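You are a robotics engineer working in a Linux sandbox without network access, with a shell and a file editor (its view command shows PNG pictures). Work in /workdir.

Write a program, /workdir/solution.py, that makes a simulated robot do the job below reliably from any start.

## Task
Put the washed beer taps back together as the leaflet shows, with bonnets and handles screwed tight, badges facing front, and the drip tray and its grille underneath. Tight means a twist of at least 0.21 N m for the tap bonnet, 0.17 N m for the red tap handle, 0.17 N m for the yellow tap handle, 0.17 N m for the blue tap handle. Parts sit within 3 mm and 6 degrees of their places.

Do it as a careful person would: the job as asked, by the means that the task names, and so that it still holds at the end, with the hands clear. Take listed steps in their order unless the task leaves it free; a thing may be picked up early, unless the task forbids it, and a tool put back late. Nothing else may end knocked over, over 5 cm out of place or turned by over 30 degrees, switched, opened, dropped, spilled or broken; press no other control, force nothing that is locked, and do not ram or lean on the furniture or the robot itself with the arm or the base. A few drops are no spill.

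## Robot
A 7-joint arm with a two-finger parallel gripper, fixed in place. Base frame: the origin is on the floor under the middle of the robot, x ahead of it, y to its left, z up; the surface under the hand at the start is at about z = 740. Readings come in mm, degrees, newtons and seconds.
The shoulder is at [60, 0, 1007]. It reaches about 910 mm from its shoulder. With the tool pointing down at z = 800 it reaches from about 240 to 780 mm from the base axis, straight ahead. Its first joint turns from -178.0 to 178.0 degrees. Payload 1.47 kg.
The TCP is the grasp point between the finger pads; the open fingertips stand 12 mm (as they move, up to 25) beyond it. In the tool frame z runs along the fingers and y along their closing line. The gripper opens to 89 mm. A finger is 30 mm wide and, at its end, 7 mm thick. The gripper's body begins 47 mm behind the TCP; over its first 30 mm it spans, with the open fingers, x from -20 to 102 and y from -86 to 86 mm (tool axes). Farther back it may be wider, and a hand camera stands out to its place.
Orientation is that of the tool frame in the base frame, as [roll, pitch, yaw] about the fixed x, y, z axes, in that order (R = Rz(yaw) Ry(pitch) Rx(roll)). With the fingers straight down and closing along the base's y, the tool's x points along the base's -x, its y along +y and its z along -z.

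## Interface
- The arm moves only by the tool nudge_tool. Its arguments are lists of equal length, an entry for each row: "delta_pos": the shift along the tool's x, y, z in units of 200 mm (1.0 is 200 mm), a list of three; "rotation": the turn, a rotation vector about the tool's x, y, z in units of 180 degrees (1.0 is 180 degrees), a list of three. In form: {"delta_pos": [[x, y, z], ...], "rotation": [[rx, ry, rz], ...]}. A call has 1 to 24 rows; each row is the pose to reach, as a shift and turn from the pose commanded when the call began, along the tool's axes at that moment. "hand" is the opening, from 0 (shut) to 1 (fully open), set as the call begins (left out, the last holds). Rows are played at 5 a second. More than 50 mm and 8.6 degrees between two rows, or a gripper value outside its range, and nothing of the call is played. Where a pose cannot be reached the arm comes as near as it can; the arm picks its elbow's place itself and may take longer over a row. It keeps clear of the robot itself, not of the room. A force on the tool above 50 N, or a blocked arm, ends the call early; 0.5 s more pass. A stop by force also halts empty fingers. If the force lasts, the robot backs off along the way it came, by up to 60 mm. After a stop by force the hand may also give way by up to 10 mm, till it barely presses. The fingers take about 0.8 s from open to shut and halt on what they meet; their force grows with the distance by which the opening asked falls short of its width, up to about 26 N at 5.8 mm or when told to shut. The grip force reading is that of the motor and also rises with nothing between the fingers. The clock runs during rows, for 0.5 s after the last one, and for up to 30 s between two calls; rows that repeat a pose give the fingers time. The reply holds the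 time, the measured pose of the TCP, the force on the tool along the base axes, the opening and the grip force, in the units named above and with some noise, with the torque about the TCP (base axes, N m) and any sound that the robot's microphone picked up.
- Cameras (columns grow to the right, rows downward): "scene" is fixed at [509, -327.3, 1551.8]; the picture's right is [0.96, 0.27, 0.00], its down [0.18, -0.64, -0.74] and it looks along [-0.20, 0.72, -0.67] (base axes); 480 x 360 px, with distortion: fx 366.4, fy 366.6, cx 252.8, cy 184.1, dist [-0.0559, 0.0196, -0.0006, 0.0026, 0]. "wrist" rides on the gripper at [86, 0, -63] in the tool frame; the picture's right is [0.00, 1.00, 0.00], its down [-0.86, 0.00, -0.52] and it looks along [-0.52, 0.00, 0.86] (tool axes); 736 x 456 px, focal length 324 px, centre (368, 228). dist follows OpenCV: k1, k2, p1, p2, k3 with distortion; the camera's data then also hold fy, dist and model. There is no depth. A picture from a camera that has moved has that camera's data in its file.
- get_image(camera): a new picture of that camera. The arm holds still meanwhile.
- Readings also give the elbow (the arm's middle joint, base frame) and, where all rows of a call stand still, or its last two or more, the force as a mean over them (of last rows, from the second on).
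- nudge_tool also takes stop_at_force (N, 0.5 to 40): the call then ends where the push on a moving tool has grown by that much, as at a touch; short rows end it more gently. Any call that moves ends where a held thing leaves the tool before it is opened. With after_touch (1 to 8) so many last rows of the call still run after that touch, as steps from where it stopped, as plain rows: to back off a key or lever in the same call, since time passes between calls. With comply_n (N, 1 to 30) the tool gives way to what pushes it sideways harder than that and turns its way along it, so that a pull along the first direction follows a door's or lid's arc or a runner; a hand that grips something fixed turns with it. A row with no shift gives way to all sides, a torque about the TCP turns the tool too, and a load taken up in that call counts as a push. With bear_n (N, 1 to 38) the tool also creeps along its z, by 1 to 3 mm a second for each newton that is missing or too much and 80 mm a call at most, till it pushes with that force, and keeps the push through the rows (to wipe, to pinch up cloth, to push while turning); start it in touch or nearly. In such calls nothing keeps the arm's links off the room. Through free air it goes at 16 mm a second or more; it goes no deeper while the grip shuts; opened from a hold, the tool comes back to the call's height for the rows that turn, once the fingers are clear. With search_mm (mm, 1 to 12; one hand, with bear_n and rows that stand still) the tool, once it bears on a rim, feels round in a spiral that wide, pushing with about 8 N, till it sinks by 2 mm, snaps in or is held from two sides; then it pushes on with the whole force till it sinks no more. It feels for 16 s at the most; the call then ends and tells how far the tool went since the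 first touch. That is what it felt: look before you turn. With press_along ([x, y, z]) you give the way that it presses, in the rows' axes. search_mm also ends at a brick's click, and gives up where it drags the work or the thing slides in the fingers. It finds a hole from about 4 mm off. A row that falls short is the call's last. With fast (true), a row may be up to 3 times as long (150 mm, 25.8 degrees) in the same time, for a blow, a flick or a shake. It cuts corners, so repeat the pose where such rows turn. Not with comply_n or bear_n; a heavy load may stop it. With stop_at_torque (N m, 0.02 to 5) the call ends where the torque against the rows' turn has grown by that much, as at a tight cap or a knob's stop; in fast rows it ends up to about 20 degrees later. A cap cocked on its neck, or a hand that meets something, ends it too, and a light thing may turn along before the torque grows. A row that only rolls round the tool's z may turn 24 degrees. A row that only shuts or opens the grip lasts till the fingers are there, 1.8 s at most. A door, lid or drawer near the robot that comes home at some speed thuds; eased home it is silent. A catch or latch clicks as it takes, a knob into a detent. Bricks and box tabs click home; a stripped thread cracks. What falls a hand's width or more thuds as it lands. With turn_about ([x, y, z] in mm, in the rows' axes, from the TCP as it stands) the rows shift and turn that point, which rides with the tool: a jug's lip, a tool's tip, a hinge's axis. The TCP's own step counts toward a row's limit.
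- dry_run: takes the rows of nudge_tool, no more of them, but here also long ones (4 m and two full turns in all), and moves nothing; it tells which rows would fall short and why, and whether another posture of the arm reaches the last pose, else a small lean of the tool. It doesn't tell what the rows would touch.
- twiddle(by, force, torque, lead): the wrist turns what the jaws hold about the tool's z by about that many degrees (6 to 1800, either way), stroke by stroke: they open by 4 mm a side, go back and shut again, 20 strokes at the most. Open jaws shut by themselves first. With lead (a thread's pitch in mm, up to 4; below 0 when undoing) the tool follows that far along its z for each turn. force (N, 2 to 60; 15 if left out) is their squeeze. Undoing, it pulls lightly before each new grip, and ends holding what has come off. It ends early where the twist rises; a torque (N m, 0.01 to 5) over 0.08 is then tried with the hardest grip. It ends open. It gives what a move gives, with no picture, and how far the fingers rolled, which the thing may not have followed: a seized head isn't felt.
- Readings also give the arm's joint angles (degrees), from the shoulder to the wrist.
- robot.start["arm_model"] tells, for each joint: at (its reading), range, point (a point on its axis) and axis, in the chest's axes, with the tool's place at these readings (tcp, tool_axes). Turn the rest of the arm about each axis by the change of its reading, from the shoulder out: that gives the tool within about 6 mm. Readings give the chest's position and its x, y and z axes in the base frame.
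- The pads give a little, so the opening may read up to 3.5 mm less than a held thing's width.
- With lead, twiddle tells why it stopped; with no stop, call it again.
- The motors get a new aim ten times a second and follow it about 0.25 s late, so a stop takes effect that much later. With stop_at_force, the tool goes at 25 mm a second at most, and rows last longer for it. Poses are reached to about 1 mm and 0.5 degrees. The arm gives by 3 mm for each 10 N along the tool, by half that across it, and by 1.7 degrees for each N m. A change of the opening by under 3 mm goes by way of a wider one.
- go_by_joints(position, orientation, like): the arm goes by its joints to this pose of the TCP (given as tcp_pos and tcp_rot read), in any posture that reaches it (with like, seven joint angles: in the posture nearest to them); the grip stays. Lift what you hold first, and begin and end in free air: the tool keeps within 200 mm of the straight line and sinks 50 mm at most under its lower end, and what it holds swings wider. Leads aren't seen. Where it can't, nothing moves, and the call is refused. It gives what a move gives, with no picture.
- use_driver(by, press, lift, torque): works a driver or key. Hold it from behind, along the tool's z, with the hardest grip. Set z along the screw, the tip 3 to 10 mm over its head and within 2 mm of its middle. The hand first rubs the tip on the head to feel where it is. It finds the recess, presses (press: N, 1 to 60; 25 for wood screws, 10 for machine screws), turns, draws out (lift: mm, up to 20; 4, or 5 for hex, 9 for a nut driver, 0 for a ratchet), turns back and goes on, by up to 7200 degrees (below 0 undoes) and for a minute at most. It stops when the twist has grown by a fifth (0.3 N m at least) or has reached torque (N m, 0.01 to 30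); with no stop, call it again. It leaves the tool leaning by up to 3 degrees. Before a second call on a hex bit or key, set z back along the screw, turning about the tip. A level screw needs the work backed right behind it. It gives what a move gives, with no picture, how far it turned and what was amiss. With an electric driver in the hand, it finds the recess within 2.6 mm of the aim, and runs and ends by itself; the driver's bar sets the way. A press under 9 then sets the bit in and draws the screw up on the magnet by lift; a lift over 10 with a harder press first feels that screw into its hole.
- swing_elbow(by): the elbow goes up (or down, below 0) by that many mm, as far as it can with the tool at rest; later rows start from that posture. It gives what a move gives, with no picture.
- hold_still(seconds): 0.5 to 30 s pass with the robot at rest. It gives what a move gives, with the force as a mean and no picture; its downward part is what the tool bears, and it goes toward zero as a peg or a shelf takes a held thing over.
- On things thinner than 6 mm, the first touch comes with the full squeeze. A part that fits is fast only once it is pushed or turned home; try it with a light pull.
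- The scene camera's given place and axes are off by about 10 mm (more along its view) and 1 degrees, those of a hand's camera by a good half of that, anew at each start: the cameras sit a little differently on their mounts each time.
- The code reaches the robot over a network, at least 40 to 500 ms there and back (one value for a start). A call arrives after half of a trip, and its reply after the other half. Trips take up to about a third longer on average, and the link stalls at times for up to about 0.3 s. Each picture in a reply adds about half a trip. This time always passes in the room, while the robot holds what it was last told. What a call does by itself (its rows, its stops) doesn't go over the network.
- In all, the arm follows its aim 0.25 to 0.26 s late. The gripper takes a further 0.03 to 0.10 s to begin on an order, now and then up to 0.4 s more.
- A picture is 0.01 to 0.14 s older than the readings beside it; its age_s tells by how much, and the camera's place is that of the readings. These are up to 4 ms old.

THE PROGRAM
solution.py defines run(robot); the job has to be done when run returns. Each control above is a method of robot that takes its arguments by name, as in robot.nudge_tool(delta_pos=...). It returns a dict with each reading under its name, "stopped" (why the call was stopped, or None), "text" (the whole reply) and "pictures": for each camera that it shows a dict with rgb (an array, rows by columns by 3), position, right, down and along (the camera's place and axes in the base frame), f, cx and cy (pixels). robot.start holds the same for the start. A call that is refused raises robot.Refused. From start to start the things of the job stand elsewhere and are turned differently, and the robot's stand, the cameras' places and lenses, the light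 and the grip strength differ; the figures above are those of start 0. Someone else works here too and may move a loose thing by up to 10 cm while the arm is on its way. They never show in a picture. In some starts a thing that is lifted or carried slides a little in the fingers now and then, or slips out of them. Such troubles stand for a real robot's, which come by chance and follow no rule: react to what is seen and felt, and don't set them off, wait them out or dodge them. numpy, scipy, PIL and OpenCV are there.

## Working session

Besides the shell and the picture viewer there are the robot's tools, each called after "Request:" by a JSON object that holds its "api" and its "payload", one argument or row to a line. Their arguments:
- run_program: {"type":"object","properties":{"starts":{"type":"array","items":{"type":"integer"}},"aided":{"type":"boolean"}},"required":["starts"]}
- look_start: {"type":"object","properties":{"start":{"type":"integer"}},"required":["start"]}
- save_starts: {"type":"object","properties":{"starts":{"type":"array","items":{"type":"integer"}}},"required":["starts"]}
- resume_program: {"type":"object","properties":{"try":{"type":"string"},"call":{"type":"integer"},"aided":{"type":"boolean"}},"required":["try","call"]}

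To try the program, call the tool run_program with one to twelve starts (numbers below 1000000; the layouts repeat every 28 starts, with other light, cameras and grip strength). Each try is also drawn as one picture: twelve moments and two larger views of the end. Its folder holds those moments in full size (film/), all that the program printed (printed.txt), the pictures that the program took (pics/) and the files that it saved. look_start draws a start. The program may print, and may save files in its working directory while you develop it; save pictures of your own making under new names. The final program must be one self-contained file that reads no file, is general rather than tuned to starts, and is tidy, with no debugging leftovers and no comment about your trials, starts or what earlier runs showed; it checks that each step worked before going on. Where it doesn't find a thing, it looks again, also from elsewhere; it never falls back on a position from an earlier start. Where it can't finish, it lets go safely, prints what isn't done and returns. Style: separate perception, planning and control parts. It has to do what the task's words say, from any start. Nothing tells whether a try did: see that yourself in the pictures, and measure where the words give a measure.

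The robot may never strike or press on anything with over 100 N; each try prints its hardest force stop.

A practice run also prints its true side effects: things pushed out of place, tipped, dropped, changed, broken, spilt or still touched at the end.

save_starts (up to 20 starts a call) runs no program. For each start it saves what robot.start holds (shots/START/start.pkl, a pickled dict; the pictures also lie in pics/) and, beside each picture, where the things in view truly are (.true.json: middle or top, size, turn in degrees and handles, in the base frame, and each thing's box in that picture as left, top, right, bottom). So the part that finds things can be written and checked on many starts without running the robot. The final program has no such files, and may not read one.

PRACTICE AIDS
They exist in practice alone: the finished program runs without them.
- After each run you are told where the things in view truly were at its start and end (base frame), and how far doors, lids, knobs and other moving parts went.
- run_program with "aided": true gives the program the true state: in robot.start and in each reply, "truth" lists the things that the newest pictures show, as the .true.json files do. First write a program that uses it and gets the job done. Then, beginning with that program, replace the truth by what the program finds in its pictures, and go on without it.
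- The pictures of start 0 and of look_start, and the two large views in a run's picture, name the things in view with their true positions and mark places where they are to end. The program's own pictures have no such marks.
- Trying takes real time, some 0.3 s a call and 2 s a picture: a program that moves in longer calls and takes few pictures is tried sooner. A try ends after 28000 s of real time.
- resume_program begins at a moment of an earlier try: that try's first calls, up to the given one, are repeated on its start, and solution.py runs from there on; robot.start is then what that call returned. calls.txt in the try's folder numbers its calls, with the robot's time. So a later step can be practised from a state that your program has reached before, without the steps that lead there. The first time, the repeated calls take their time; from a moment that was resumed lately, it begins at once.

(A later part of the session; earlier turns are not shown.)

```bash
cd /workdir; cat src/30_outline.py src/40_tower.py src/45_things.py
```

```text
# ======================================================================================
# Perception: fitting known outlines to pictures
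# ======================================================================================
# An outline is an array of rows (point, tangent) in a thing's own frame. A shape is a function
# that gives the outline that is seen from an eye, whose place is given in that frame too.


def line(start, end, spacing=3.0):
    start, end = np.array(start, float), np.array(end, float)
    count = max(2, int(np.linalg.norm(end - start) / spacing))
    shares = (np.arange(count)[:, None] + 0.5) / count
    return np.hstack([start + shares * (end - start), np.tile(unit(end - start), (count, 1))])


def arc(centre, radius, middle=0.0, half=180.0, spacing=1.5, plane=(0, 1)):
    count = max(3, int(2 * np.radians(half) * radius / spacing))
    angles = np.radians(middle + half * (2 * (np.arange(count) + 0.5) / count - 1))[:, None]
    u, v = np.eye(3)[list(plane)]
    return np.hstack([np.array(centre, float) + radius * (np.cos(angles) * u + np.sin(angles) * v),
                      np.cos(angles) * v - np.sin(angles) * u])


def flanks(eye, foot, top, radii, spacing=1.5):
    """The two sides of an upright cylinder or cone."""
    foot, top = np.array(foot, float), np.array(top, float)
    away = eye - foot
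    spread = np.degrees(np.arccos(min(1.0, radii[0] / max(np.hypot(*away[:2]), 1e-6))))
    ways = [heading(bearing(away) + side * spread) for side in (-1, 1)]
    return np.vstack([line(foot + radii[0] * way, top + radii[1] * way, spacing) for way in ways])


def rounded_rim(eye, centre, radius, rounding, far=True):
    """The far or near half of a level, rounded edge, as it stands against the background."""
    rim = arc(centre, radius - rounding, bearing(eye - centre) + 180 * far, 85.0, spacing=1.0)
    normals = unit(np.cross(eye - rim[:, :3], rim[:, 3:]))
    outward = np.sign(np.sum(normals * (rim[:, :3] - centre), axis=1, keepdims=True))
    return np.hstack([rim[:, :3] + rounding * outward * normals, rim[:, 3:]])


def box_outline(eye, low, high, spacing=2.0, foot=False):
    """The silhouette of a box, with or without the edges on which it stands."""
    bounds = np.array([low, high], float)
    facing = np.array([eye < bounds[0], eye > bounds[1]])
    edges = []
    for along, a, b in ((0, 1, 2), (1, 0, 2), (2, 0, 1)):
        for i, j in ((0, 0), (0, 1), (1, 0), (1, 1)):
            if facing[i, a] != facing[j, b] and (foot or b != 2 or j == 1):
                ends = bounds.copy()
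                ends[:, a], ends[:, b] = bounds[i, a], bounds[j, b]
                edges.append(line(ends[0], ends[1], spacing))
    return np.vstack(edges)


def rectangle(half_x, half_y, z, corner=0.0, spacing=3.0):
    return np.vstack([line((s * half_x, corner - half_y, z), (s * half_x, half_y - corner, z), spacing)
                      for s in (-1, 1)]
                     + [line((corner - half_x, s * half_y, z), (half_x - corner, s * half_y, z), spacing)
                        for s in (-1, 1)])


def nearest_edges(view, points, tangents, reach):
    """For each outline point: the clearest edge across it, the way across, and its contrast."""
    pixels = view.project(points)
    along = unit(view.project(points + 0.5 * tangents) - pixels + 1e-9)
    across = along[:, ::-1] * [-1, 1]
    steps = np.arange(-reach - 1.0, reach + 1.01, 0.5)
    grid = pixels[:, None] + steps[:, None] * across[:, None]
    profile = sum(view.sample(view.smooth, grid + shift * along[:, None]) for shift in (-1, 0, 1)) / 3
    slope = np.linalg.norm(profile[:, 2:] - profile[:, :-2], axis=-1)
    before, here, after = slope[:, :-2], slope[:, 1:-1], slope[:, 2:]
    steps = steps[2:-2]
    rating = np.where((here >= before) & (here > after), np.sqrt(here), 0) * np.exp(-(steps / reach) ** 2)
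    best = np.arange(len(pixels)), rating.argmax(axis=1)
    bend = np.minimum(before[best] - 2 * here[best] + after[best], -1e-6)
    offset = steps[best[1]] + np.clip(0.25 * (before[best] - after[best]) / bend, -0.5, 0.5)
    return pixels + offset[:, None] * across, across, np.where(rating[best] > 0, here[best], 0.0)


def fit_shape(views, frame, shape, free, reaches=(6, 4, 2.5, 2)):
    """Move a frame till its shape lies on the pictures' edges.

    free names the ways it may move: x, y, z, and turns a, b, c about these axes. Returns the
    frame and the share of the outline in view that is backed by an edge.
    """
    chosen = ["xyzabc".index(way) for way in free]
    support = 0.0

    def moved(values):
        step = np.zeros(6)
        step[chosen] = values
        return frame @ Frame(step[:3], turn_by(step[3:]))

    def misfit(values):
        trial = moved(values)
        gaps = [weight * np.sum((view.project(trial.outer(points)) - edges) * across, axis=1)
                for view, points, edges, across, weight in matches]
        return np.concatenate(gaps + [0.05 * values])

    for reach in reaches:
        matches = []
        for view in views:
            outline = shape(frame.inner(view.eye))
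            outline = outline[view.shows(frame.outer(outline[:, :3]))] if len(outline) else outline
            if len(outline) >= 8:
                edges, across, contrast = nearest_edges(
                    view, frame.outer(outline[:, :3]), outline[:, 3:] @ frame.axes.T, reach)
                matches.append((view, outline[:, :3], edges, across, ramp(contrast, 3.0, 12.0)))
        if not matches:
            return frame, 0.0
        result = least_squares(misfit, np.zeros(len(chosen)), loss="cauchy", f_scale=reach / 5)
        frame = moved(result.x)
        weights = np.concatenate([match[-1] for match in matches])
        support = float(np.mean((weights > 0.3) & (np.abs(result.fun[:len(weights)]) < 0.8 * weights)))
    return frame, support


def edge_field(view, plan, height):
    """A picture's edges on a plan, as doubled angles: which side is the lighter doesn't count."""
    image, seen = plan.draw(view, np.log(view.rgb.astype(np.float32) + 8), height)
    image = cv2.GaussianBlur(image, (0, 0), 0.8 / plan.step)
    dx, dy = (cv2.Sobel(image, -1, *order, scale=0.125 / plan.step) for order in ((1, 0), (0, 1)))
    power = np.sum(dx * dx + dy * dy, axis=-1)
    weight = seen * ramp(np.sqrt(power), 0.02, 0.08) / (power + 1e-9)
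    return np.sum(dx * dx - dy * dy, axis=-1) * weight, np.sum(2 * dx * dy, axis=-1) * weight


def edge_votes(field, plan, outline, yaw=0.0):
    """How well a level outline, turned by yaw, lies on a field's edges at each cell (up to 1)."""
    points, tangents = (outline.reshape(-1, 2, 3) @ turn_z(yaw).T).transpose(1, 0, 2)
    size = int(np.abs(points).max() / plan.step) + 3
    cells = points[:, :2] / plan.step + size
    doubled = 2 * np.arctan2(tangents[:, 1], tangents[:, 0])
    spread = np.maximum(1 - np.abs(cells[:, :, None] - np.arange(2 * size + 1)), 0)
    kernels = [(spread[:, 1].T * part(doubled)) @ spread[:, 0] / -len(cells) for part in (np.cos, np.sin)]
    return sum(cv2.filter2D(layer, -1, kernel, borderType=cv2.BORDER_CONSTANT)
               for layer, kernel in zip(field, kernels))


def best_views(scores, count):
    """The mean of each cell's best scores, so that views in which it is hidden don't count."""
    return np.sort(scores, axis=0)[-count:].mean(axis=0)


def peaks(plan, score, least, gap, height=0.0):
    """The points and scores of a map's peaks, the best first."""
    score, found = score.astype(np.float32), []
    while score.max() >= least:
        _, top, _, cell = cv2.minMaxLoc(score)
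        found.append((plan.point(*cell, height), top))
        cv2.circle(score, cell, int(gap / plan.step), -1.0, -1)
    return found


def match_patches(plan, layers, seen, patches, yaws):
    """The best level placement of a template made of rectangles, and how well it fits.

    A patch is (layer, weight, rectangles); the score sums the weighted means of the layers over
    the rectangles (x0, x1, y0, y1). Cells that are not seen count as undecided.
    """
    span = max(np.hypot(x, y) for _, _, boxes in patches for box in boxes for x in box[:2] for y in box[2:])
    size = int(span / plan.step) + 2
    grid = np.stack(np.meshgrid(*[np.arange(-size, size + 1) * plan.step] * 2), axis=-1)
    layers = [np.where(seen, layer - 0.5, 0).astype(np.float32) for layer in layers]
    best = (-np.inf, None)
    for yaw in yaws:
        x, y = np.moveaxis(grid @ turn_z(yaw)[:2, :2], -1, 0)
        kernels = np.zeros((len(layers),) + x.shape, np.float32)
        for layer, weight, boxes in patches:
            cover = sum(ramp(np.minimum(np.minimum(x - x0, x1 - x), np.minimum(y - y0, y1 - y)),
                             -plan.step / 2, plan.step / 2) for x0, x1, y0, y1 in boxes)
            kernels[layer] += weight * cover / cover.sum()
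        score = sum(cv2.filter2D(layer, -1, kernel, borderType=cv2.BORDER_CONSTANT)
                    for layer, kernel in zip(layers, kernels))
        _, top, _, (column, row) = cv2.minMaxLoc(score)
        if top > best[0]:
            best = (top, Frame(plan.point(column, row), plan.frame.axes @ turn_z(yaw)))
    return best[1], best[0] / (0.5 * sum(abs(weight) for _, weight, _ in patches))


# ======================================================================================
# Perception: the tower
# ======================================================================================


def greyness(tones):
    """1 for metal, black and white things, 0 for wood."""
    return ramp(tones[..., 2] - tones[..., 1], 0.12, 0.32)


def darkness(tones):
    return ramp(-tones[..., 0], 0.7, 1.15)


def dark_lines(tones, width):
    """1 for streaks that are darker than both their sides and under so many cells wide."""
    lightness = np.ascontiguousarray(tones[..., 0])
    return ramp(cv2.morphologyEx(lightness, cv2.MORPH_BLACKHAT, np.ones((width, width), np.uint8)), 0.1, 0.45)


def tower_shape(eye):
    (front, back), side = PLATE_X, PLATE_Y
    edges = [box_outline(eye, (front, -side, 0), (back, side, PLATE_TOP), spacing=6.0)]
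    for y in TAP_Y.values():
        edges.append(box_outline(eye, (-SOCKET_HALF[0], y - SOCKET_HALF[1], SOCKET_FOOT + 2),
                                 (SOCKET_HALF[0], y + SOCKET_HALF[1], SOCKET_TOP), spacing=1.5))
        edges.append(flanks(eye, (STUD_X, y, NECK_TOP + 5), (STUD_X, y, STUD_TOP - 2), [STUD_RADIUS] * 2))
    return np.vstack(edges)


def tower_solids(tower, but_stud=None):
    solids = [Solid.block(PLATE_X, (-PLATE_Y, PLATE_Y), (0, PLATE_TOP + 0.5)),
              Solid.block(RAIL_X, (-RAIL_Y[1], RAIL_Y[1]), (0, RAIL_TOP)),
              Solid.rod((0, 0, 0), (0, 0, 14), 40.0), Solid.rod((0, 0, 0), (0, 0, BAR_HEIGHT), COLUMN_RADIUS),
              Solid.rod((0, -BAR_HALF, BAR_HEIGHT), (0, BAR_HALF, BAR_HEIGHT), BAR_RADIUS)]
    for side in (-1, 1):
        solids.append(Solid.block((PLATE_X[0], RAIL_X[1]), (side * RAIL_Y[0], side * (RAIL_Y[1] + 4)), (0, RAIL_TOP)))
    for tap, y in TAP_Y.items():
        half_x, half_y = SOCKET_HALF
        solids += [Solid.block((-half_x, half_x), (y - half_y, y + half_y), (BAR_HEIGHT, SOCKET_TOP)),
                   Solid.rod((0, y, BAR_HEIGHT), (-40, y, BAR_HEIGHT), 17.0),
                   Solid.rod((0, y, BAR_HEIGHT), (STUD_X - 16, y, BAR_HEIGHT), 13.0),
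                   Solid.rod((STUD_X - 8, y, BAR_HEIGHT), (SPOUT_X, y, SPOUT_HEIGHT + 16), 9.0),
                   Solid.rod((SPOUT_X, y, SPOUT_HEIGHT), (SPOUT_X, y, SPOUT_HEIGHT + 22), 8.0)]
        if tap != but_stud:
            solids += [Solid.rod((STUD_X, y, BAR_HEIGHT), (STUD_X, y, NECK_TOP), 10.0),
                       Solid.rod((STUD_X, y, NECK_TOP), (STUD_X, y, STUD_TOP), STUD_RADIUS)]
    return [solid.within(tower) for solid in solids]


def find_tower(view, near=None):
    """A first placement of the tower, from its grey plate and black tray rails, and its score."""
    if near is None:
        plan, yaws = Plan(Frame.flat(0, 0, NOMINAL_BENCH_Z), (-100, 950), (-900, 900), 5.0), range(-90, 91, 5)
    else:
        plan, yaws = Plan(near, (-330, 90), (-260, 260), 2.0), np.arange(-5, 5.1, 1.0)
    wood = wood_colour(view, plan, 0.1)
    if wood is None:
        return near, 0.0
    tones, seen = plan.draw(view, against_wood(cv2.GaussianBlur(view.rgb, (0, 0), 1.0), wood), 9.0)
    (front, back), side, (inner, outer) = PLATE_X, PLATE_Y, RAIL_Y
    patches = [(0, 1.0, [(front + 6, back - 12, 6 - side, side - 6)]),
               (0, -0.5, [(front, back, side + 8, side + 22)]),
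               (0, -0.5, [(front, back, -side - 22, -side - 8)]),
               (0, -0.3, [(front - 16, front - 6, -side, side)]),
               (1, 0.7, [(RAIL_X[0] - 3, RAIL_X[1] + 3, -outer, outer)]),
               (1, 0.7, [(front + 10, RAIL_X[0], inner, outer), (front + 10, RAIL_X[0], -outer, -inner)]),
               (1, -0.7, [(front + 8, RAIL_X[0] - 14, 14 - inner, inner - 14)])]
    return match_patches(plan, [greyness(tones), dark_lines(tones, int(35 / plan.step))], seen, patches, yaws)


def refine_tower(views, rough):
    """The tower's exact frame and the support of its outline, from calibrated views."""
    best = (rough, 0.0)
    for view in views:
        start, score = find_tower(view, rough)
        if score > 0.6:
            start, _ = fit_shape(views, start, tower_shape, "xyc", reaches=(8, 6, 4))
            best = max(best, fit_shape(views, start, tower_shape, "xyzc", reaches=(4, 3, 2, 2)), key=lambda fit: fit[1])
        if best[1] > 0.6:
            break
    return best


# ======================================================================================
# Perception: the loose things
# ======================================================================================


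@dataclass(eq=False)
class Thing:
    """A part. Its frame stands at the middle of its foot; a badge's face looks along -x."""
    kind: str
    frame: Frame
    colour: str = ""
    fitted_at: str = ""

    @property
    def name(self):
        return f"{self.colour} {self.kind}".strip()

    @property
    def middle(self):
        return self.frame.outer(HEIGHT[self.kind] / 2 * UP)

    @property
    def axis(self):
        return self.frame.axes[:, 2]

    @property
    def lying(self):
        return abs(self.axis[2]) < 0.7

    def shape(self, eye):
        if self.kind in RINGS or self.kind == "bonnet":
            return sleeve_shape(eye, RADIUS[self.kind], HEIGHT[self.kind])
        return {"handle": handle_shape, "badge": badge_shape, "tray": tray_shape, "grille": grille_shape}[self.kind](eye)

    @property
    def body(self):
        """Its solids, in its own frame."""
        height = HEIGHT[self.kind]
        if self.kind == "badge":
            return [Solid.rod((-BADGE_HALF, 0, BADGE_CENTRE), (BADGE_HALF, 0, BADGE_CENTRE), RADIUS["badge"]),
                    Solid.block((-5, 5), (-14, 14), (0, 22))]
        if self.kind == "tray":
            x, y = TRAY_HALF
            return ([Solid.block((-x, x), (-y, y), (0, 2))]
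                    + [Solid.block((s * x, s * (x - TRAY_WALL)), (-y, y), (0, height)) for s in (-1, 1)]
                    + [Solid.block((-x, x), (s * y, s * (y - TRAY_WALL)), (0, height)) for s in (-1, 1)])
        if self.kind == "grille":
            (x, y), (long, thick) = GRILLE_HALF, FIN_HALF
            return ([Solid.block((-x, x), (-y, y), (0, GRILLE_TOP))]
                    + [Solid.block((-long, long), (y - thick, y + thick), (0, height)) for y in (-FIN_Y, FIN_Y)])
        return [Solid.rod((0, 0, 0), (0, 0, height), RADIUS[self.kind])]

    @property
    def solids(self):
        return [solid.within(self.frame) for solid in self.body]


def sleeve_shape(eye, radius, height):
    ends = (0.8 * UP, (height - 0.8) * UP)
    near, far = ends if eye[2] > height / 2 else ends[::-1]
    return np.vstack([rounded_rim(eye, far, radius, 0.8), rounded_rim(eye, near, radius, 0.8, far=False),
                      flanks(eye, *ends, (radius, radius), spacing=1.0)])


def handle_shape(eye):
    radius, height = RADIUS["handle"], HEIGHT["handle"]
    return np.vstack([rounded_rim(eye, (height - 5) * UP, radius, 5.0),
                      flanks(eye, 18 * UP, (height - 8) * UP, (8.3, radius), spacing=2.0),
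                      rounded_rim(eye, 0.8 * UP, 9.0, 0.8, far=False)])


def badge_shape(eye):
    """The disc is a short sleeve that lies on its side; from the front, its face shows too."""
    disc = Frame(np.array([BADGE_HALF, 0.0, BADGE_CENTRE]), turn_by([0, -90, 0]))
    outline = sleeve_shape(disc.inner(eye), RADIUS["badge"], 2 * BADGE_HALF)[::2]
    if eye[0] < -0.2 * np.linalg.norm(eye):
        outline = np.vstack([outline, arc(2 * BADGE_HALF * UP, RADIUS["badge"] - 1.5, spacing=2.0)])
    outline = np.hstack([disc.outer(outline[:, :3]), outline[:, 3:] @ disc.axes.T])
    return outline[(np.abs(outline[:, 1]) > 15) | (outline[:, 2] > BADGE_CENTRE)]


def tray_shape(eye):
    return rectangle(*TRAY_HALF, HEIGHT["tray"] - 1.0, corner=8.0)


def grille_shape(eye):
    x, y = GRILLE_HALF
    return box_outline(eye, (-x, -y, 0.0), (x, y, GRILLE_TOP), spacing=3.0, foot=True)


def paints(tones):
    """How much each pixel shows of each of the taps' colours."""
    redness, blueness = tones[..., 1], tones[..., 2]
    return {"red": ramp(redness, 0.3, 0.5) * ramp(blueness, -0.25, -0.1),
            "yellow": ramp(-blueness, 0.45, 0.7) * ramp(-redness, -0.35, -0.25),
            "blue": ramp(blueness, 0.35, 0.5) * ramp(blueness - redness, 0.55, 0.75)}


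def tones_at(views, wood, points):
    """The typical tones of some points, for each view that shows most of them."""
    shown = [(view, view.shows(points)) for view in views]
    return np.array([np.median(against_wood(view.sample(view.rgb, view.project(points[seen])), wood), axis=0)
                     for view, seen in shown if seen.mean() > 0.5]).reshape(-1, 3)


def name_ring(views, wood, top):
    """White is a washer, green a seal and brass a collar."""
    _, redness, blueness = np.median(tones_at(views, wood, arc(top, 7.5)[:, :3]), axis=0)
    return "seal" if redness < -0.3 else "washer" if blueness > 0.1 else "collar"


def round_tops(views, plan, height, radius):
    """Level circles at this height: their middles, each with the views that show it best."""
    circle = arc((0, 0, 0), radius, spacing=0.5)
    votes = np.array([edge_votes(edge_field(view, plan, height), plan, circle) for view in views])
    count = min(3, len(views))
    tops = []
    for point, _ in peaks(plan, best_views(votes, count), 0.58 if count > 1 else 0.5, 1.5 * radius, height):
        column, row = plan.cell(point)
        tops.append((point, [views[i] for i in np.argsort(votes[:, row, column])[-count:]]))
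    return tops


def refined(thing, views, free, reaches=(4, 3, 2)):
    """The thing, moved onto its outline in the pictures, and that outline's support."""
    frame, support = fit_shape(views, thing.frame, thing.shape, free, reaches)
    return replace(thing, frame=frame), support


def find_sleeves(views, wood, plan, floor=0.0):
    """The rings and bonnets that stand on a level."""
    def standing(top):
        return Frame(top + (plan.frame.origin[2] + floor - top[2]) * UP, plan.frame.axes)

    found = [refined(Thing("bonnet", standing(top)), best, "xy")
             for top, best in round_tops(views, plan, floor + HEIGHT["bonnet"], RADIUS["bonnet"] - 0.3)]
    found += [refined(Thing(name_ring(best, wood, top), standing(top)), best, "xy")
              for top, best in round_tops(views, plan, floor + HEIGHT["washer"], RADIUS["washer"] - 0.3)]
    return found


def find_handles(views, wood, plan, floor=BOARD_TOP):
    found = []
    for top, best in round_tops(views, plan, floor + HEIGHT["handle"] - 4, RADIUS["handle"] - 0.5):
        paint = paints(np.median(tones_at(best, wood, arc(top, 6.0)[:, :3]), axis=0))
        colour = max(paint, key=paint.get)
        if paint[colour] > 0.5:
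            foot = Frame(top - (HEIGHT["handle"] - 4) * UP, plan.frame.axes)
            found.append(refined(Thing("handle", foot, colour), best, "xy"))
    return found


def find_badges(views, wood, plan):
    """The badges in their rack, by the colours of their faces in the views from their front."""
    painted = [paints(against_wood(view.rgb, wood)) for view in views]
    found = []
    for colour in TAP_Y:
        votes, counts = 0.0, 0.0
        for view, paint in zip(views, painted):
            face = cv2.morphologyEx(paint[colour], cv2.MORPH_CLOSE, np.ones((9, 9), np.uint8))
            layers, seen = zip(*(plan.draw(view, face, RACK_SEAT + BADGE_CENTRE + rise) for rise in (-18, 0, 18)))
            ahead = plan.local[..., 0] - plan.frame.inner(view.eye)[0]
            weight = np.all(seen, axis=0) * ramp(ahead, 20.0, 90.0)
            votes = votes + weight * cv2.blur(np.mean(layers, axis=0), (3, int(36 / plan.step) | 1))
            counts = counts + weight
        fits = [refined(Thing("badge", Frame(point, plan.frame.axes) @ Frame.flat(0, 0, 0, yaw)
                              @ Frame.flat(BADGE_HALF, 0, 0), colour), views, "xyc", (8, 5, 3, 2))
                for point, _ in peaks(plan, votes / (counts + 0.4), 0.25, 30.0, RACK_SEAT)[:4] for yaw in (-10, 10)]
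        found += [max(fits, key=lambda fit: fit[1])] if fits else []
    return found


def find_pan(kind, views, plan, floor=0.0):
    """The tray or the grille: the best rectangle of its size, and its outline's support."""
    half, top = (TRAY_HALF, HEIGHT["tray"] - 1) if kind == "tray" else (GRILLE_HALF, GRILLE_TOP - 1)
    field = np.sum([edge_field(view, plan, floor + top) for view in views], axis=0)
    field /= np.maximum(np.sum([plan.draw(view, view.clear, floor + top)[1] for view in views], axis=0), 1)
    outline = rectangle(*half, 0.0, corner=6.0, spacing=1.0)
    maps = [(yaw, edge_votes(field, plan, outline, yaw)) for yaw in np.arange(-90, 90, 2.0)]
    fits = []
    for yaw, votes in sorted(maps, key=lambda entry: -entry[1].max())[:3]:
        point = plan.point(*cv2.minMaxLoc(votes)[3], floor)
        fits.append(refined(Thing(kind, Frame(point, plan.frame.axes @ turn_z(yaw))), views, "xyc"))
    return max(fits, key=lambda fit: fit[1])
```

```bash
cd /workdir; cat src/48_room.py src/50_scene.py src/60_reach.py
```

```text
# ======================================================================================
# Perception: what else stands on the bench
# ======================================================================================


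def never_wood(views, wood, plan, heights):
    """For each height, the cells through which no view sees the bench's wood."""
    points = np.stack([plan.points(height) for height in heights]).reshape(-1, plan.local.shape[1], 3)
    blocked = np.ones(points.shape[:2], bool)
    for view in views:
        oddness = np.linalg.norm(against_wood(view.smooth, wood) / np.float32([0.6, 0.12, 0.18]), axis=-1)
        pixels = view.project(points)
        blocked &= (view.sample(oddness, pixels) > 0.8) | (view.sample(view.clear, pixels) < 255)
    return blocked.reshape(len(heights), -1, points.shape[1])


def leaflet_shape(eye):
    """Its frame stands at the middle of the bottom edge, and it leans back along x."""
    top = turn_by([0, LEAFLET_LEAN, 0]) @ (LEAFLET_LENGTH * UP)
    left, right = np.array([[0, LEAFLET_HALF, LEAFLET_FOOT], [0, -LEAFLET_HALF, LEAFLET_FOOT]])
    return np.vstack([line(*ends, spacing=8.0) for ends in ((left, right), (left, left + top), (right, right + top))])


def find_leaflet(views, wood, tower):
    """The board with the leaflet, which stands behind the tower, and its outline's support."""
    plan = Plan(tower, (0, 260), (-480, 280), 3.0)
    blocked = never_wood(views, wood, plan, [0.0])[0]
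    half = LEAFLET_HALF
    patches = [(0, 1.0, [(0, 15, -half, half)]), (0, -1.0, [(-15, 0, -half, half)]),
               (0, -0.2, [(0, 20, half + 5, half + 30), (0, 20, -half - 30, -half - 5)])]
    rough, _ = match_patches(plan, [blocked], np.ones_like(blocked), patches, range(-14, 15))
    return max((fit_shape(views, rough @ Frame.flat(0, y, 0), leaflet_shape, "xyc", (8, 5, 3)) for y in (-12, 0, 12)),
               key=lambda fit: fit[1])


def leaflet_solid(leaflet):
    face = leaflet @ Frame(LEAFLET_FOOT * UP, turn_by([0, LEAFLET_LEAN, 0]))
    return Solid.block((0, 120), (-LEAFLET_HALF - 4, LEAFLET_HALF + 4), (-10, LEAFLET_LENGTH + 4)).within(face)


def find_clutter(views, wood, tower, leaflet, things):
    """Blocks that enclose all else that stands on the bench, and spots that lie well on it."""
    plan, heights, tile = Plan(tower, (-400, 200), (-660, 420), 5.0), np.arange(0, 240, 10.0), 6
    ground = plan.points(0.0)
    tops = 10.0 * np.cumprod(never_wood(views, wood, plan, heights), axis=0).sum(axis=0)

    bare = cv2.morphologyEx(np.uint8(tops == 0), cv2.MORPH_OPEN, np.ones((5, 5), np.uint8))
    outline = max(cv2.findContours(bare, cv2.RETR_EXTERNAL, cv2.CHAIN_APPROX_SIMPLE)[0], key=cv2.contourArea)
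    bench = cv2.fillConvexPoly(np.zeros_like(bare), cv2.convexHull(outline), 1)
    from_edge = plan.step * cv2.distanceTransform(bench, cv2.DIST_L2, 3)
    tower_and_shade = Solid.block((PLATE_X[0], 200), (-PLATE_Y, PLATE_Y), (0, 10)).within(tower)
    known = Space([tower_and_shade] + [solid for thing in things for solid in thing.solids])
    before_leaflet = leaflet.frame.inner(ground)[..., 0] < -leaflet.half[0] - 12.0
    taken = np.uint8((tops > 0) & (known.distance(ground + 2 * UP, 20.0) > 10.0) & before_leaflet & (from_edge > 12))
    taken = cv2.morphologyEx(taken, cv2.MORPH_OPEN, np.ones((3, 3), np.uint8)) > 0
    for thing in things:
        if thing.kind in ("handle", "badge") and not thing.fitted_at:
            on_rack = np.linalg.norm((ground - thing.middle)[..., :2], axis=-1) < 110
            tops[on_rack] = np.minimum(tops[on_rack], 20.0)

    blocks = []
    tiles = np.add.outer(np.arange(len(tops)) // tile * 1000, np.arange(tops.shape[1]) // tile)
    for cells in (taken & (tiles == index) for index in np.unique(tiles[taken])):
        x, y, _ = plan.local[cells].T
        block = Solid.block((x.min() - 3, x.max() + 3), (y.min() - 3, y.max() + 3), (0, tops[cells].max()))
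        blocks.append(block.within(tower))
    return blocks, ground[::3, ::3][from_edge[::3, ::3] > 60]


# ======================================================================================
# Perception: the whole scene
# ======================================================================================

WORK_X, WORK_Y = (-345.0, 150.0), (-490.0, 350.0)
GOOD_SUPPORT = 0.5
STOCK = ([(kind, "", 3) for kind in RINGS + ("bonnet",)] + [("tray", "", 1), ("grille", "", 1)]
         + [(kind, colour, 1) for kind in ("handle", "badge") for colour in TAP_Y])


class Scene:
    """What is known of the bench."""

    def __init__(self, tower, views):
        self.tower, self.floor = tower, tower.origin[2]
        colours = [wood_colour(view, Plan(tower, WORK_X, WORK_Y, 4.0), 0.3) for view in views]
        self.wood = np.median([colour for colour in colours if colour is not None], axis=0)
        self.leaflet = leaflet_solid(find_leaflet(views, self.wood, tower)[0])
        self.things, self.clutter, self.spots, self.slots = [], [], [], []

    def loose(self, kind, colour=""):
        return [thing for thing in self.things
                if thing.kind == kind and thing.colour in ("", colour) and not thing.fitted_at]

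    def missing(self):
        return [f"{colour} {kind}".strip() for kind, colour, count in STOCK
                if sum((thing.kind, thing.colour) == (kind, colour) for thing in self.things) < count]

    def seat(self, kind, tap):
        """Where a part belongs."""
        if kind == "grille":
            tray = next(thing for thing in self.things if thing.kind == "tray")
            return tray.frame @ Frame.flat(0, 0, SEAT["grille"] - SEAT["tray"])
        x = {"tray": TRAY_X, "badge": 0.0}.get(kind, STUD_X)
        return self.tower @ Frame.flat(x, TAP_Y.get(tap, 0.0), SEAT[kind])

    def solids(self, without=None, at_tap=None):
        """All obstacles but one thing, and but the stud that is being worked on with its parts."""
        things = [thing for thing in self.things
                  if thing is not without and (thing.fitted_at != at_tap or thing.kind == "badge")]
        return (tower_solids(self.tower, at_tap) + [self.leaflet] + self.clutter
                + [solid for thing in things for solid in thing.solids])

    def supposing(self, thing, frame, fitted_at=""):
        """Copies of the scene and of one of its things, with that thing elsewhere."""
        scene, moved = copy(self), replace(thing, frame=frame, fitted_at=fitted_at)
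        scene.things = [moved if other is thing else other for other in self.things]
        return scene, moved

    def free_slots(self, badge):
        return [slot for slot in self.slots
                if all(np.linalg.norm(other.frame.origin - slot.origin) > 20 for other in self.things if other is not badge)]

    def free_spots(self, thing):
        """A few roomy spots on the bench, neither very near to the robot nor far from it."""
        room = Space(self.solids(thing)).distance(self.spots + 3 * UP, 120.0)
        rating = room - 0.25 * np.abs(np.linalg.norm(self.spots[:, :2], axis=1) - 520)
        chosen = []
        for index in np.argsort(-rating):
            if room[index] > HEIGHT[thing.kind] / 2 + 15 and all(np.linalg.norm(self.spots[index] - spot) > 70 for spot in chosen):
                chosen.append(self.spots[index])
        return chosen[:3]

    def spot(self, kinds, views, plan):
        """Loose things of these kinds in some views, the clearest first."""
        found = []
        if set(kinds) & {*RINGS, "bonnet"}:
            found += find_sleeves(views, self.wood, plan)
        if "handle" in kinds:
            found += find_handles(views, self.wood, plan)
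        if "badge" in kinds:
            found += find_badges(views, self.wood, plan)
        found += [find_pan(kind, views, plan) for kind in ("tray", "grille") if kind in kinds]
        return [thing for thing, support in sorted(found, key=lambda fit: -fit[1])
                if support > GOOD_SUPPORT and thing.kind in kinds]

    def take_stock(self, views):
        """Find all that is not fitted yet, and what else stands on the bench."""
        self.things = [thing for thing in self.things if thing.fitted_at]
        kinds = {name.split()[-1] for name in self.missing()}
        for thing in self.spot(kinds, views, Plan(self.tower, WORK_X, WORK_Y, 1.5)):
            if thing.name in self.missing() and all(np.linalg.norm(thing.middle - other.middle) > 15 for other in self.things):
                self.things.append(thing)
        self.clutter, self.spots = find_clutter(views, self.wood, self.tower, self.leaflet, self.things)
        self.slots = self.slots or [thing.frame for thing in self.things if thing.kind == "badge" and not thing.lying]

    def find_again(self, thing, views, span):
        """Bring a loose thing's place up to date; False if the views don't show it within span."""
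        free = "xyc" if thing.kind in ("badge", "tray", "grille") else "xy"
        again, support = refined(thing, views, free, (9, 6, 3, 2))
        if support < GOOD_SUPPORT:
            around = Frame(thing.frame.origin * [1, 1, 0] + self.floor * UP, self.tower.axes)
            others = [other for other in self.things if other is not thing]
            found = [one for one in self.spot({thing.kind}, views, Plan(around, (-span, span), (-span, span), 1.5))
                     if one.name == thing.name and all(np.linalg.norm(one.middle - other.middle) > 10 for other in others)]
            if not found:
                return False
            again = min(found, key=lambda one: np.linalg.norm(one.middle - thing.middle))
        thing.frame = again.frame
        return True


# ======================================================================================
# Planning: what the arm can reach without touching anything
# ======================================================================================

SHOULDER = np.array([60.0, 0.0, 1007.0])
UPPER_ARM, FOREARM, FOREARM_BEND = 297.7, 351.2, 12.75
WRIST_LENGTH, WRIST_OFFSET = 246.8, 76.0
LONGEST_STRETCH, WIDEST_TWIST = 638.0, 155.0
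FULL_OPENING = 89.0
AMPLE, OUT_OF_REACH = 40.0, -99.0


@dataclass
class Posture:
    """The arm with its elbow up, for one tool pose; swivel, bend and twist are its last joints."""
    neck: np.ndarray
    wrist: np.ndarray
    forearm: np.ndarray
    stretch: float
    swivel: float
    bend: float
    twist: float

    @classmethod
    def of(cls, pose):
        axes, sign = pose.axes, -1 if pose.bent_up else 1
        along = axes[:, 2]
        neck = pose.point - WRIST_LENGTH * along
        outward = heading(bearing(neck - SHOULDER))
        for _ in range(6):
            wrist = neck - WRIST_OFFSET * outward
            span = wrist - SHOULDER
            stretch, side = np.sqrt(span @ span), bearing(span)
            cosine = (FOREARM ** 2 + stretch ** 2 - UPPER_ARM ** 2) / (2 * FOREARM * stretch)
            slope = np.arcsin(span[2] / stretch) - np.arccos(min(cosine, 1.0)) - np.radians(FOREARM_BEND)
            forearm = np.cos(slope) * heading(side) + np.sin(slope) * UP
            outward = unit(outward + 2 * sign * unit(forearm - (forearm @ along) * along))
        below = np.sin(slope) * heading(side) - np.cos(slope) * UP
        swivel = bearing([sign * along @ below, sign * along @ heading(side + 90)])
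        twist = bearing([outward @ axes[:, 0], -outward @ axes[:, 1]])
        level_twist = azimuth(pose.point) - pose.yaw - 180.0
        return cls(neck, wrist, forearm, stretch, swivel, sign * np.degrees(np.arccos(forearm @ along)),
                   level_twist + wrap(twist - level_twist))

    @property
    def possible(self):
        return (200 < self.stretch < LONGEST_STRETCH and abs(self.twist) < WIDEST_TWIST
                and abs(self.swivel) < 125 and (self.bend > 18 or self.bend < -6))

    @property
    def joints(self):
        return [azimuth(self.wrist), -10.0, 0.0, 100.0, self.swivel, self.bend, self.twist]

    @property
    def balls(self):
        centres = [(self.neck + self.wrist) / 2] + [self.wrist - back * self.forearm for back in range(0, 250, 60)]
        return np.column_stack([centres, np.full(len(centres), 62.0)])


def azimuth(point):
    return bearing(point - SHOULDER)


def unwound(pose):
    """The same pose, with the whole turns of its yaw that suit the last joint's range."""
    middle = azimuth(pose.point) - 180.0
    return replace(pose, yaw=middle + wrap(pose.yaw - middle))


@lru_cache(maxsize=None)
def hand_balls(opening):
    """The fingers and the rest of the hand in the tool's frame, each with a margin."""
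    tip, gap = fingertip_depth(opening), opening / 2
    fingers, rest = [], []
    for side in (-1, 1):
        fingers += [Solid.block((-15.5, 15.5), (side * gap, side * (gap + 7)), (tip - 16, tip)).balls(7),
                    Solid.block((-16, 16), (side * gap, side * (gap + 14)), (tip - 48, tip - 15)).balls(7)]
        rest.append(Solid.block((-15, 15), (side * (gap - 8), side * (gap + 42)), (-70, tip - 52)).balls(15))
    rest += [Solid.block((-20, 20), (-50, 50), (-90, -47)).balls(20), Solid.block((-37, 37), (-50, 50), (-160, -80)).balls(37),
             Solid.block((-56, -26), (-17, 17), (-116, -80)).balls(15), Solid.block((70, 102), (-13, 13), (-94, -62)).balls(13),
             Solid.block((30, 80), (-13, 13), (-115, -80)).balls(13), Solid.rod((0, 0, -140), (0, 0, -300), 43).balls(43)]
    return np.vstack(fingers) + [0, 0, 0, 1.0], np.vstack(rest) + [0, 0, 0, 5.0]


class Room:
    """Tells how clear the hand, what it holds and the forearm are of the bench and of some solids."""

    def __init__(self, solids, floor, opening, load=()):
        self.space, self.floor = Space(solids), floor
        fingers, rest = hand_balls(round(opening))
        self.low = np.vstack([fingers] + [solid.balls(13) for solid in load])
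        self.hand = np.vstack([self.low, rest])

    def clearance(self, *poses, strict=True):
        """The least clearance at these poses. The fingers and their load may touch the bench."""
        balls = []
        for pose in poses:
            posture = Posture.of(pose)
            if strict and not posture.possible:
                return OUT_OF_REACH
            balls.append(np.vstack([np.column_stack([pose.frame.outer(self.hand[:, :3]), self.hand[:, 3]]), posture.balls]))
        balls = np.array(balls)
        least = min(AMPLE, (balls[:, len(self.low):, 2] - balls[:, len(self.low):, 3]).min() - self.floor)
        for group in np.split(balls, [len(self.low), len(self.hand)], axis=1):
            distances = self.space.distance(group[..., :3], AMPLE + group[..., 3].max())
            least = min(least, (distances - group[..., 3]).min())
        return float(least)

    def allows(self, start, end, least):
        """Whether the straight way between two poses keeps this clearance."""
        turn = abs(end.yaw - start.yaw) + 2 * np.hypot(end.pitch - start.pitch, end.roll - start.roll)
        count = int(np.linalg.norm(end.point - start.point) / 14 + turn / 8) + 1
        poses = [start.towards(end, (i + 1) / (count + 1)) for i in range(count)]
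        stride = count // 4 + 1
        strict = Posture.of(start).possible
        return all(self.clearance(*poses[first::stride], strict=strict) >= least for first in range(stride))

    def perches(self, pose):
        """Poses above and behind a pose, from which it may be approached."""
        inward = -heading(azimuth(pose.point))
        heights = [pose.point[2]] + [z for z in self.floor + np.array([170, 270, 380, 460]) if z > pose.point[2] + 20]
        near = [pose.at_height(z).shifted(pull * inward) for z in heights for pull in (0, 70, 160)][1:]
        if abs(pose.pitch) > 15:
            away = -heading(bearing(pose.axes[:, 2]))
            near += [pose.shifted(back * away + pull * inward + rise * UP)
                     for back in (35, 90, 170) for pull in (0, 0.35 * back, 0.8 * back) for rise in (0, 0.4 * back, back)]
        return near

    def route(self, start, goal):
        """Waypoints of a short way to the goal, as clear as can be had, or None."""
        hub = SHOULDER * [1, 1, 0] + (self.floor + 430) * UP
        hubs = [replace(start.towards(goal, share), point=hub + 380 * heading(azimuth(start.towards(goal, share).point)))
                for share in (0.0, 0.5, 1.0)]
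        nodes = [start, goal] + self.perches(start) + self.perches(goal) + hubs
        gaps = np.array([self.clearance(node, strict=index > 1) for index, node in enumerate(nodes)])
        places = np.array([[*node.point, 1.5 * node.yaw, 2 * node.pitch] for node in nodes])
        for least in (30.0, 14.0, 5.0, 1.0):
            usable = (gaps >= least) | (np.arange(len(nodes)) < 2)
            costs = np.where(np.outer(usable, usable), np.linalg.norm(places[:, None] - places, axis=-1) + 40, 0)
            for end in (0, 1):
                costs[end] = costs[:, end] = costs[end] ** (1.0 if gaps[end] >= least else 1.3)
            checked = set()
            while True:
                length, before = dijkstra(costs, indices=0, return_predecessors=True)
                if np.isinf(length[1]):
                    break
                path = [1]
                while path[0]:
                    path.insert(0, before[path[0]])
                for a, b in [leg for leg in zip(path, path[1:]) if leg not in checked]:
                    needed = min(least, gaps[a] - 1.5, gaps[b] - 1.5)
                    if not self.allows(nodes[a], nodes[b], needed):
                        costs[a, b] = costs[b, a] = 0
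                        break
                    checked.add((a, b))
                else:
                    return [nodes[index] for index in path[1:]]
        return None
```

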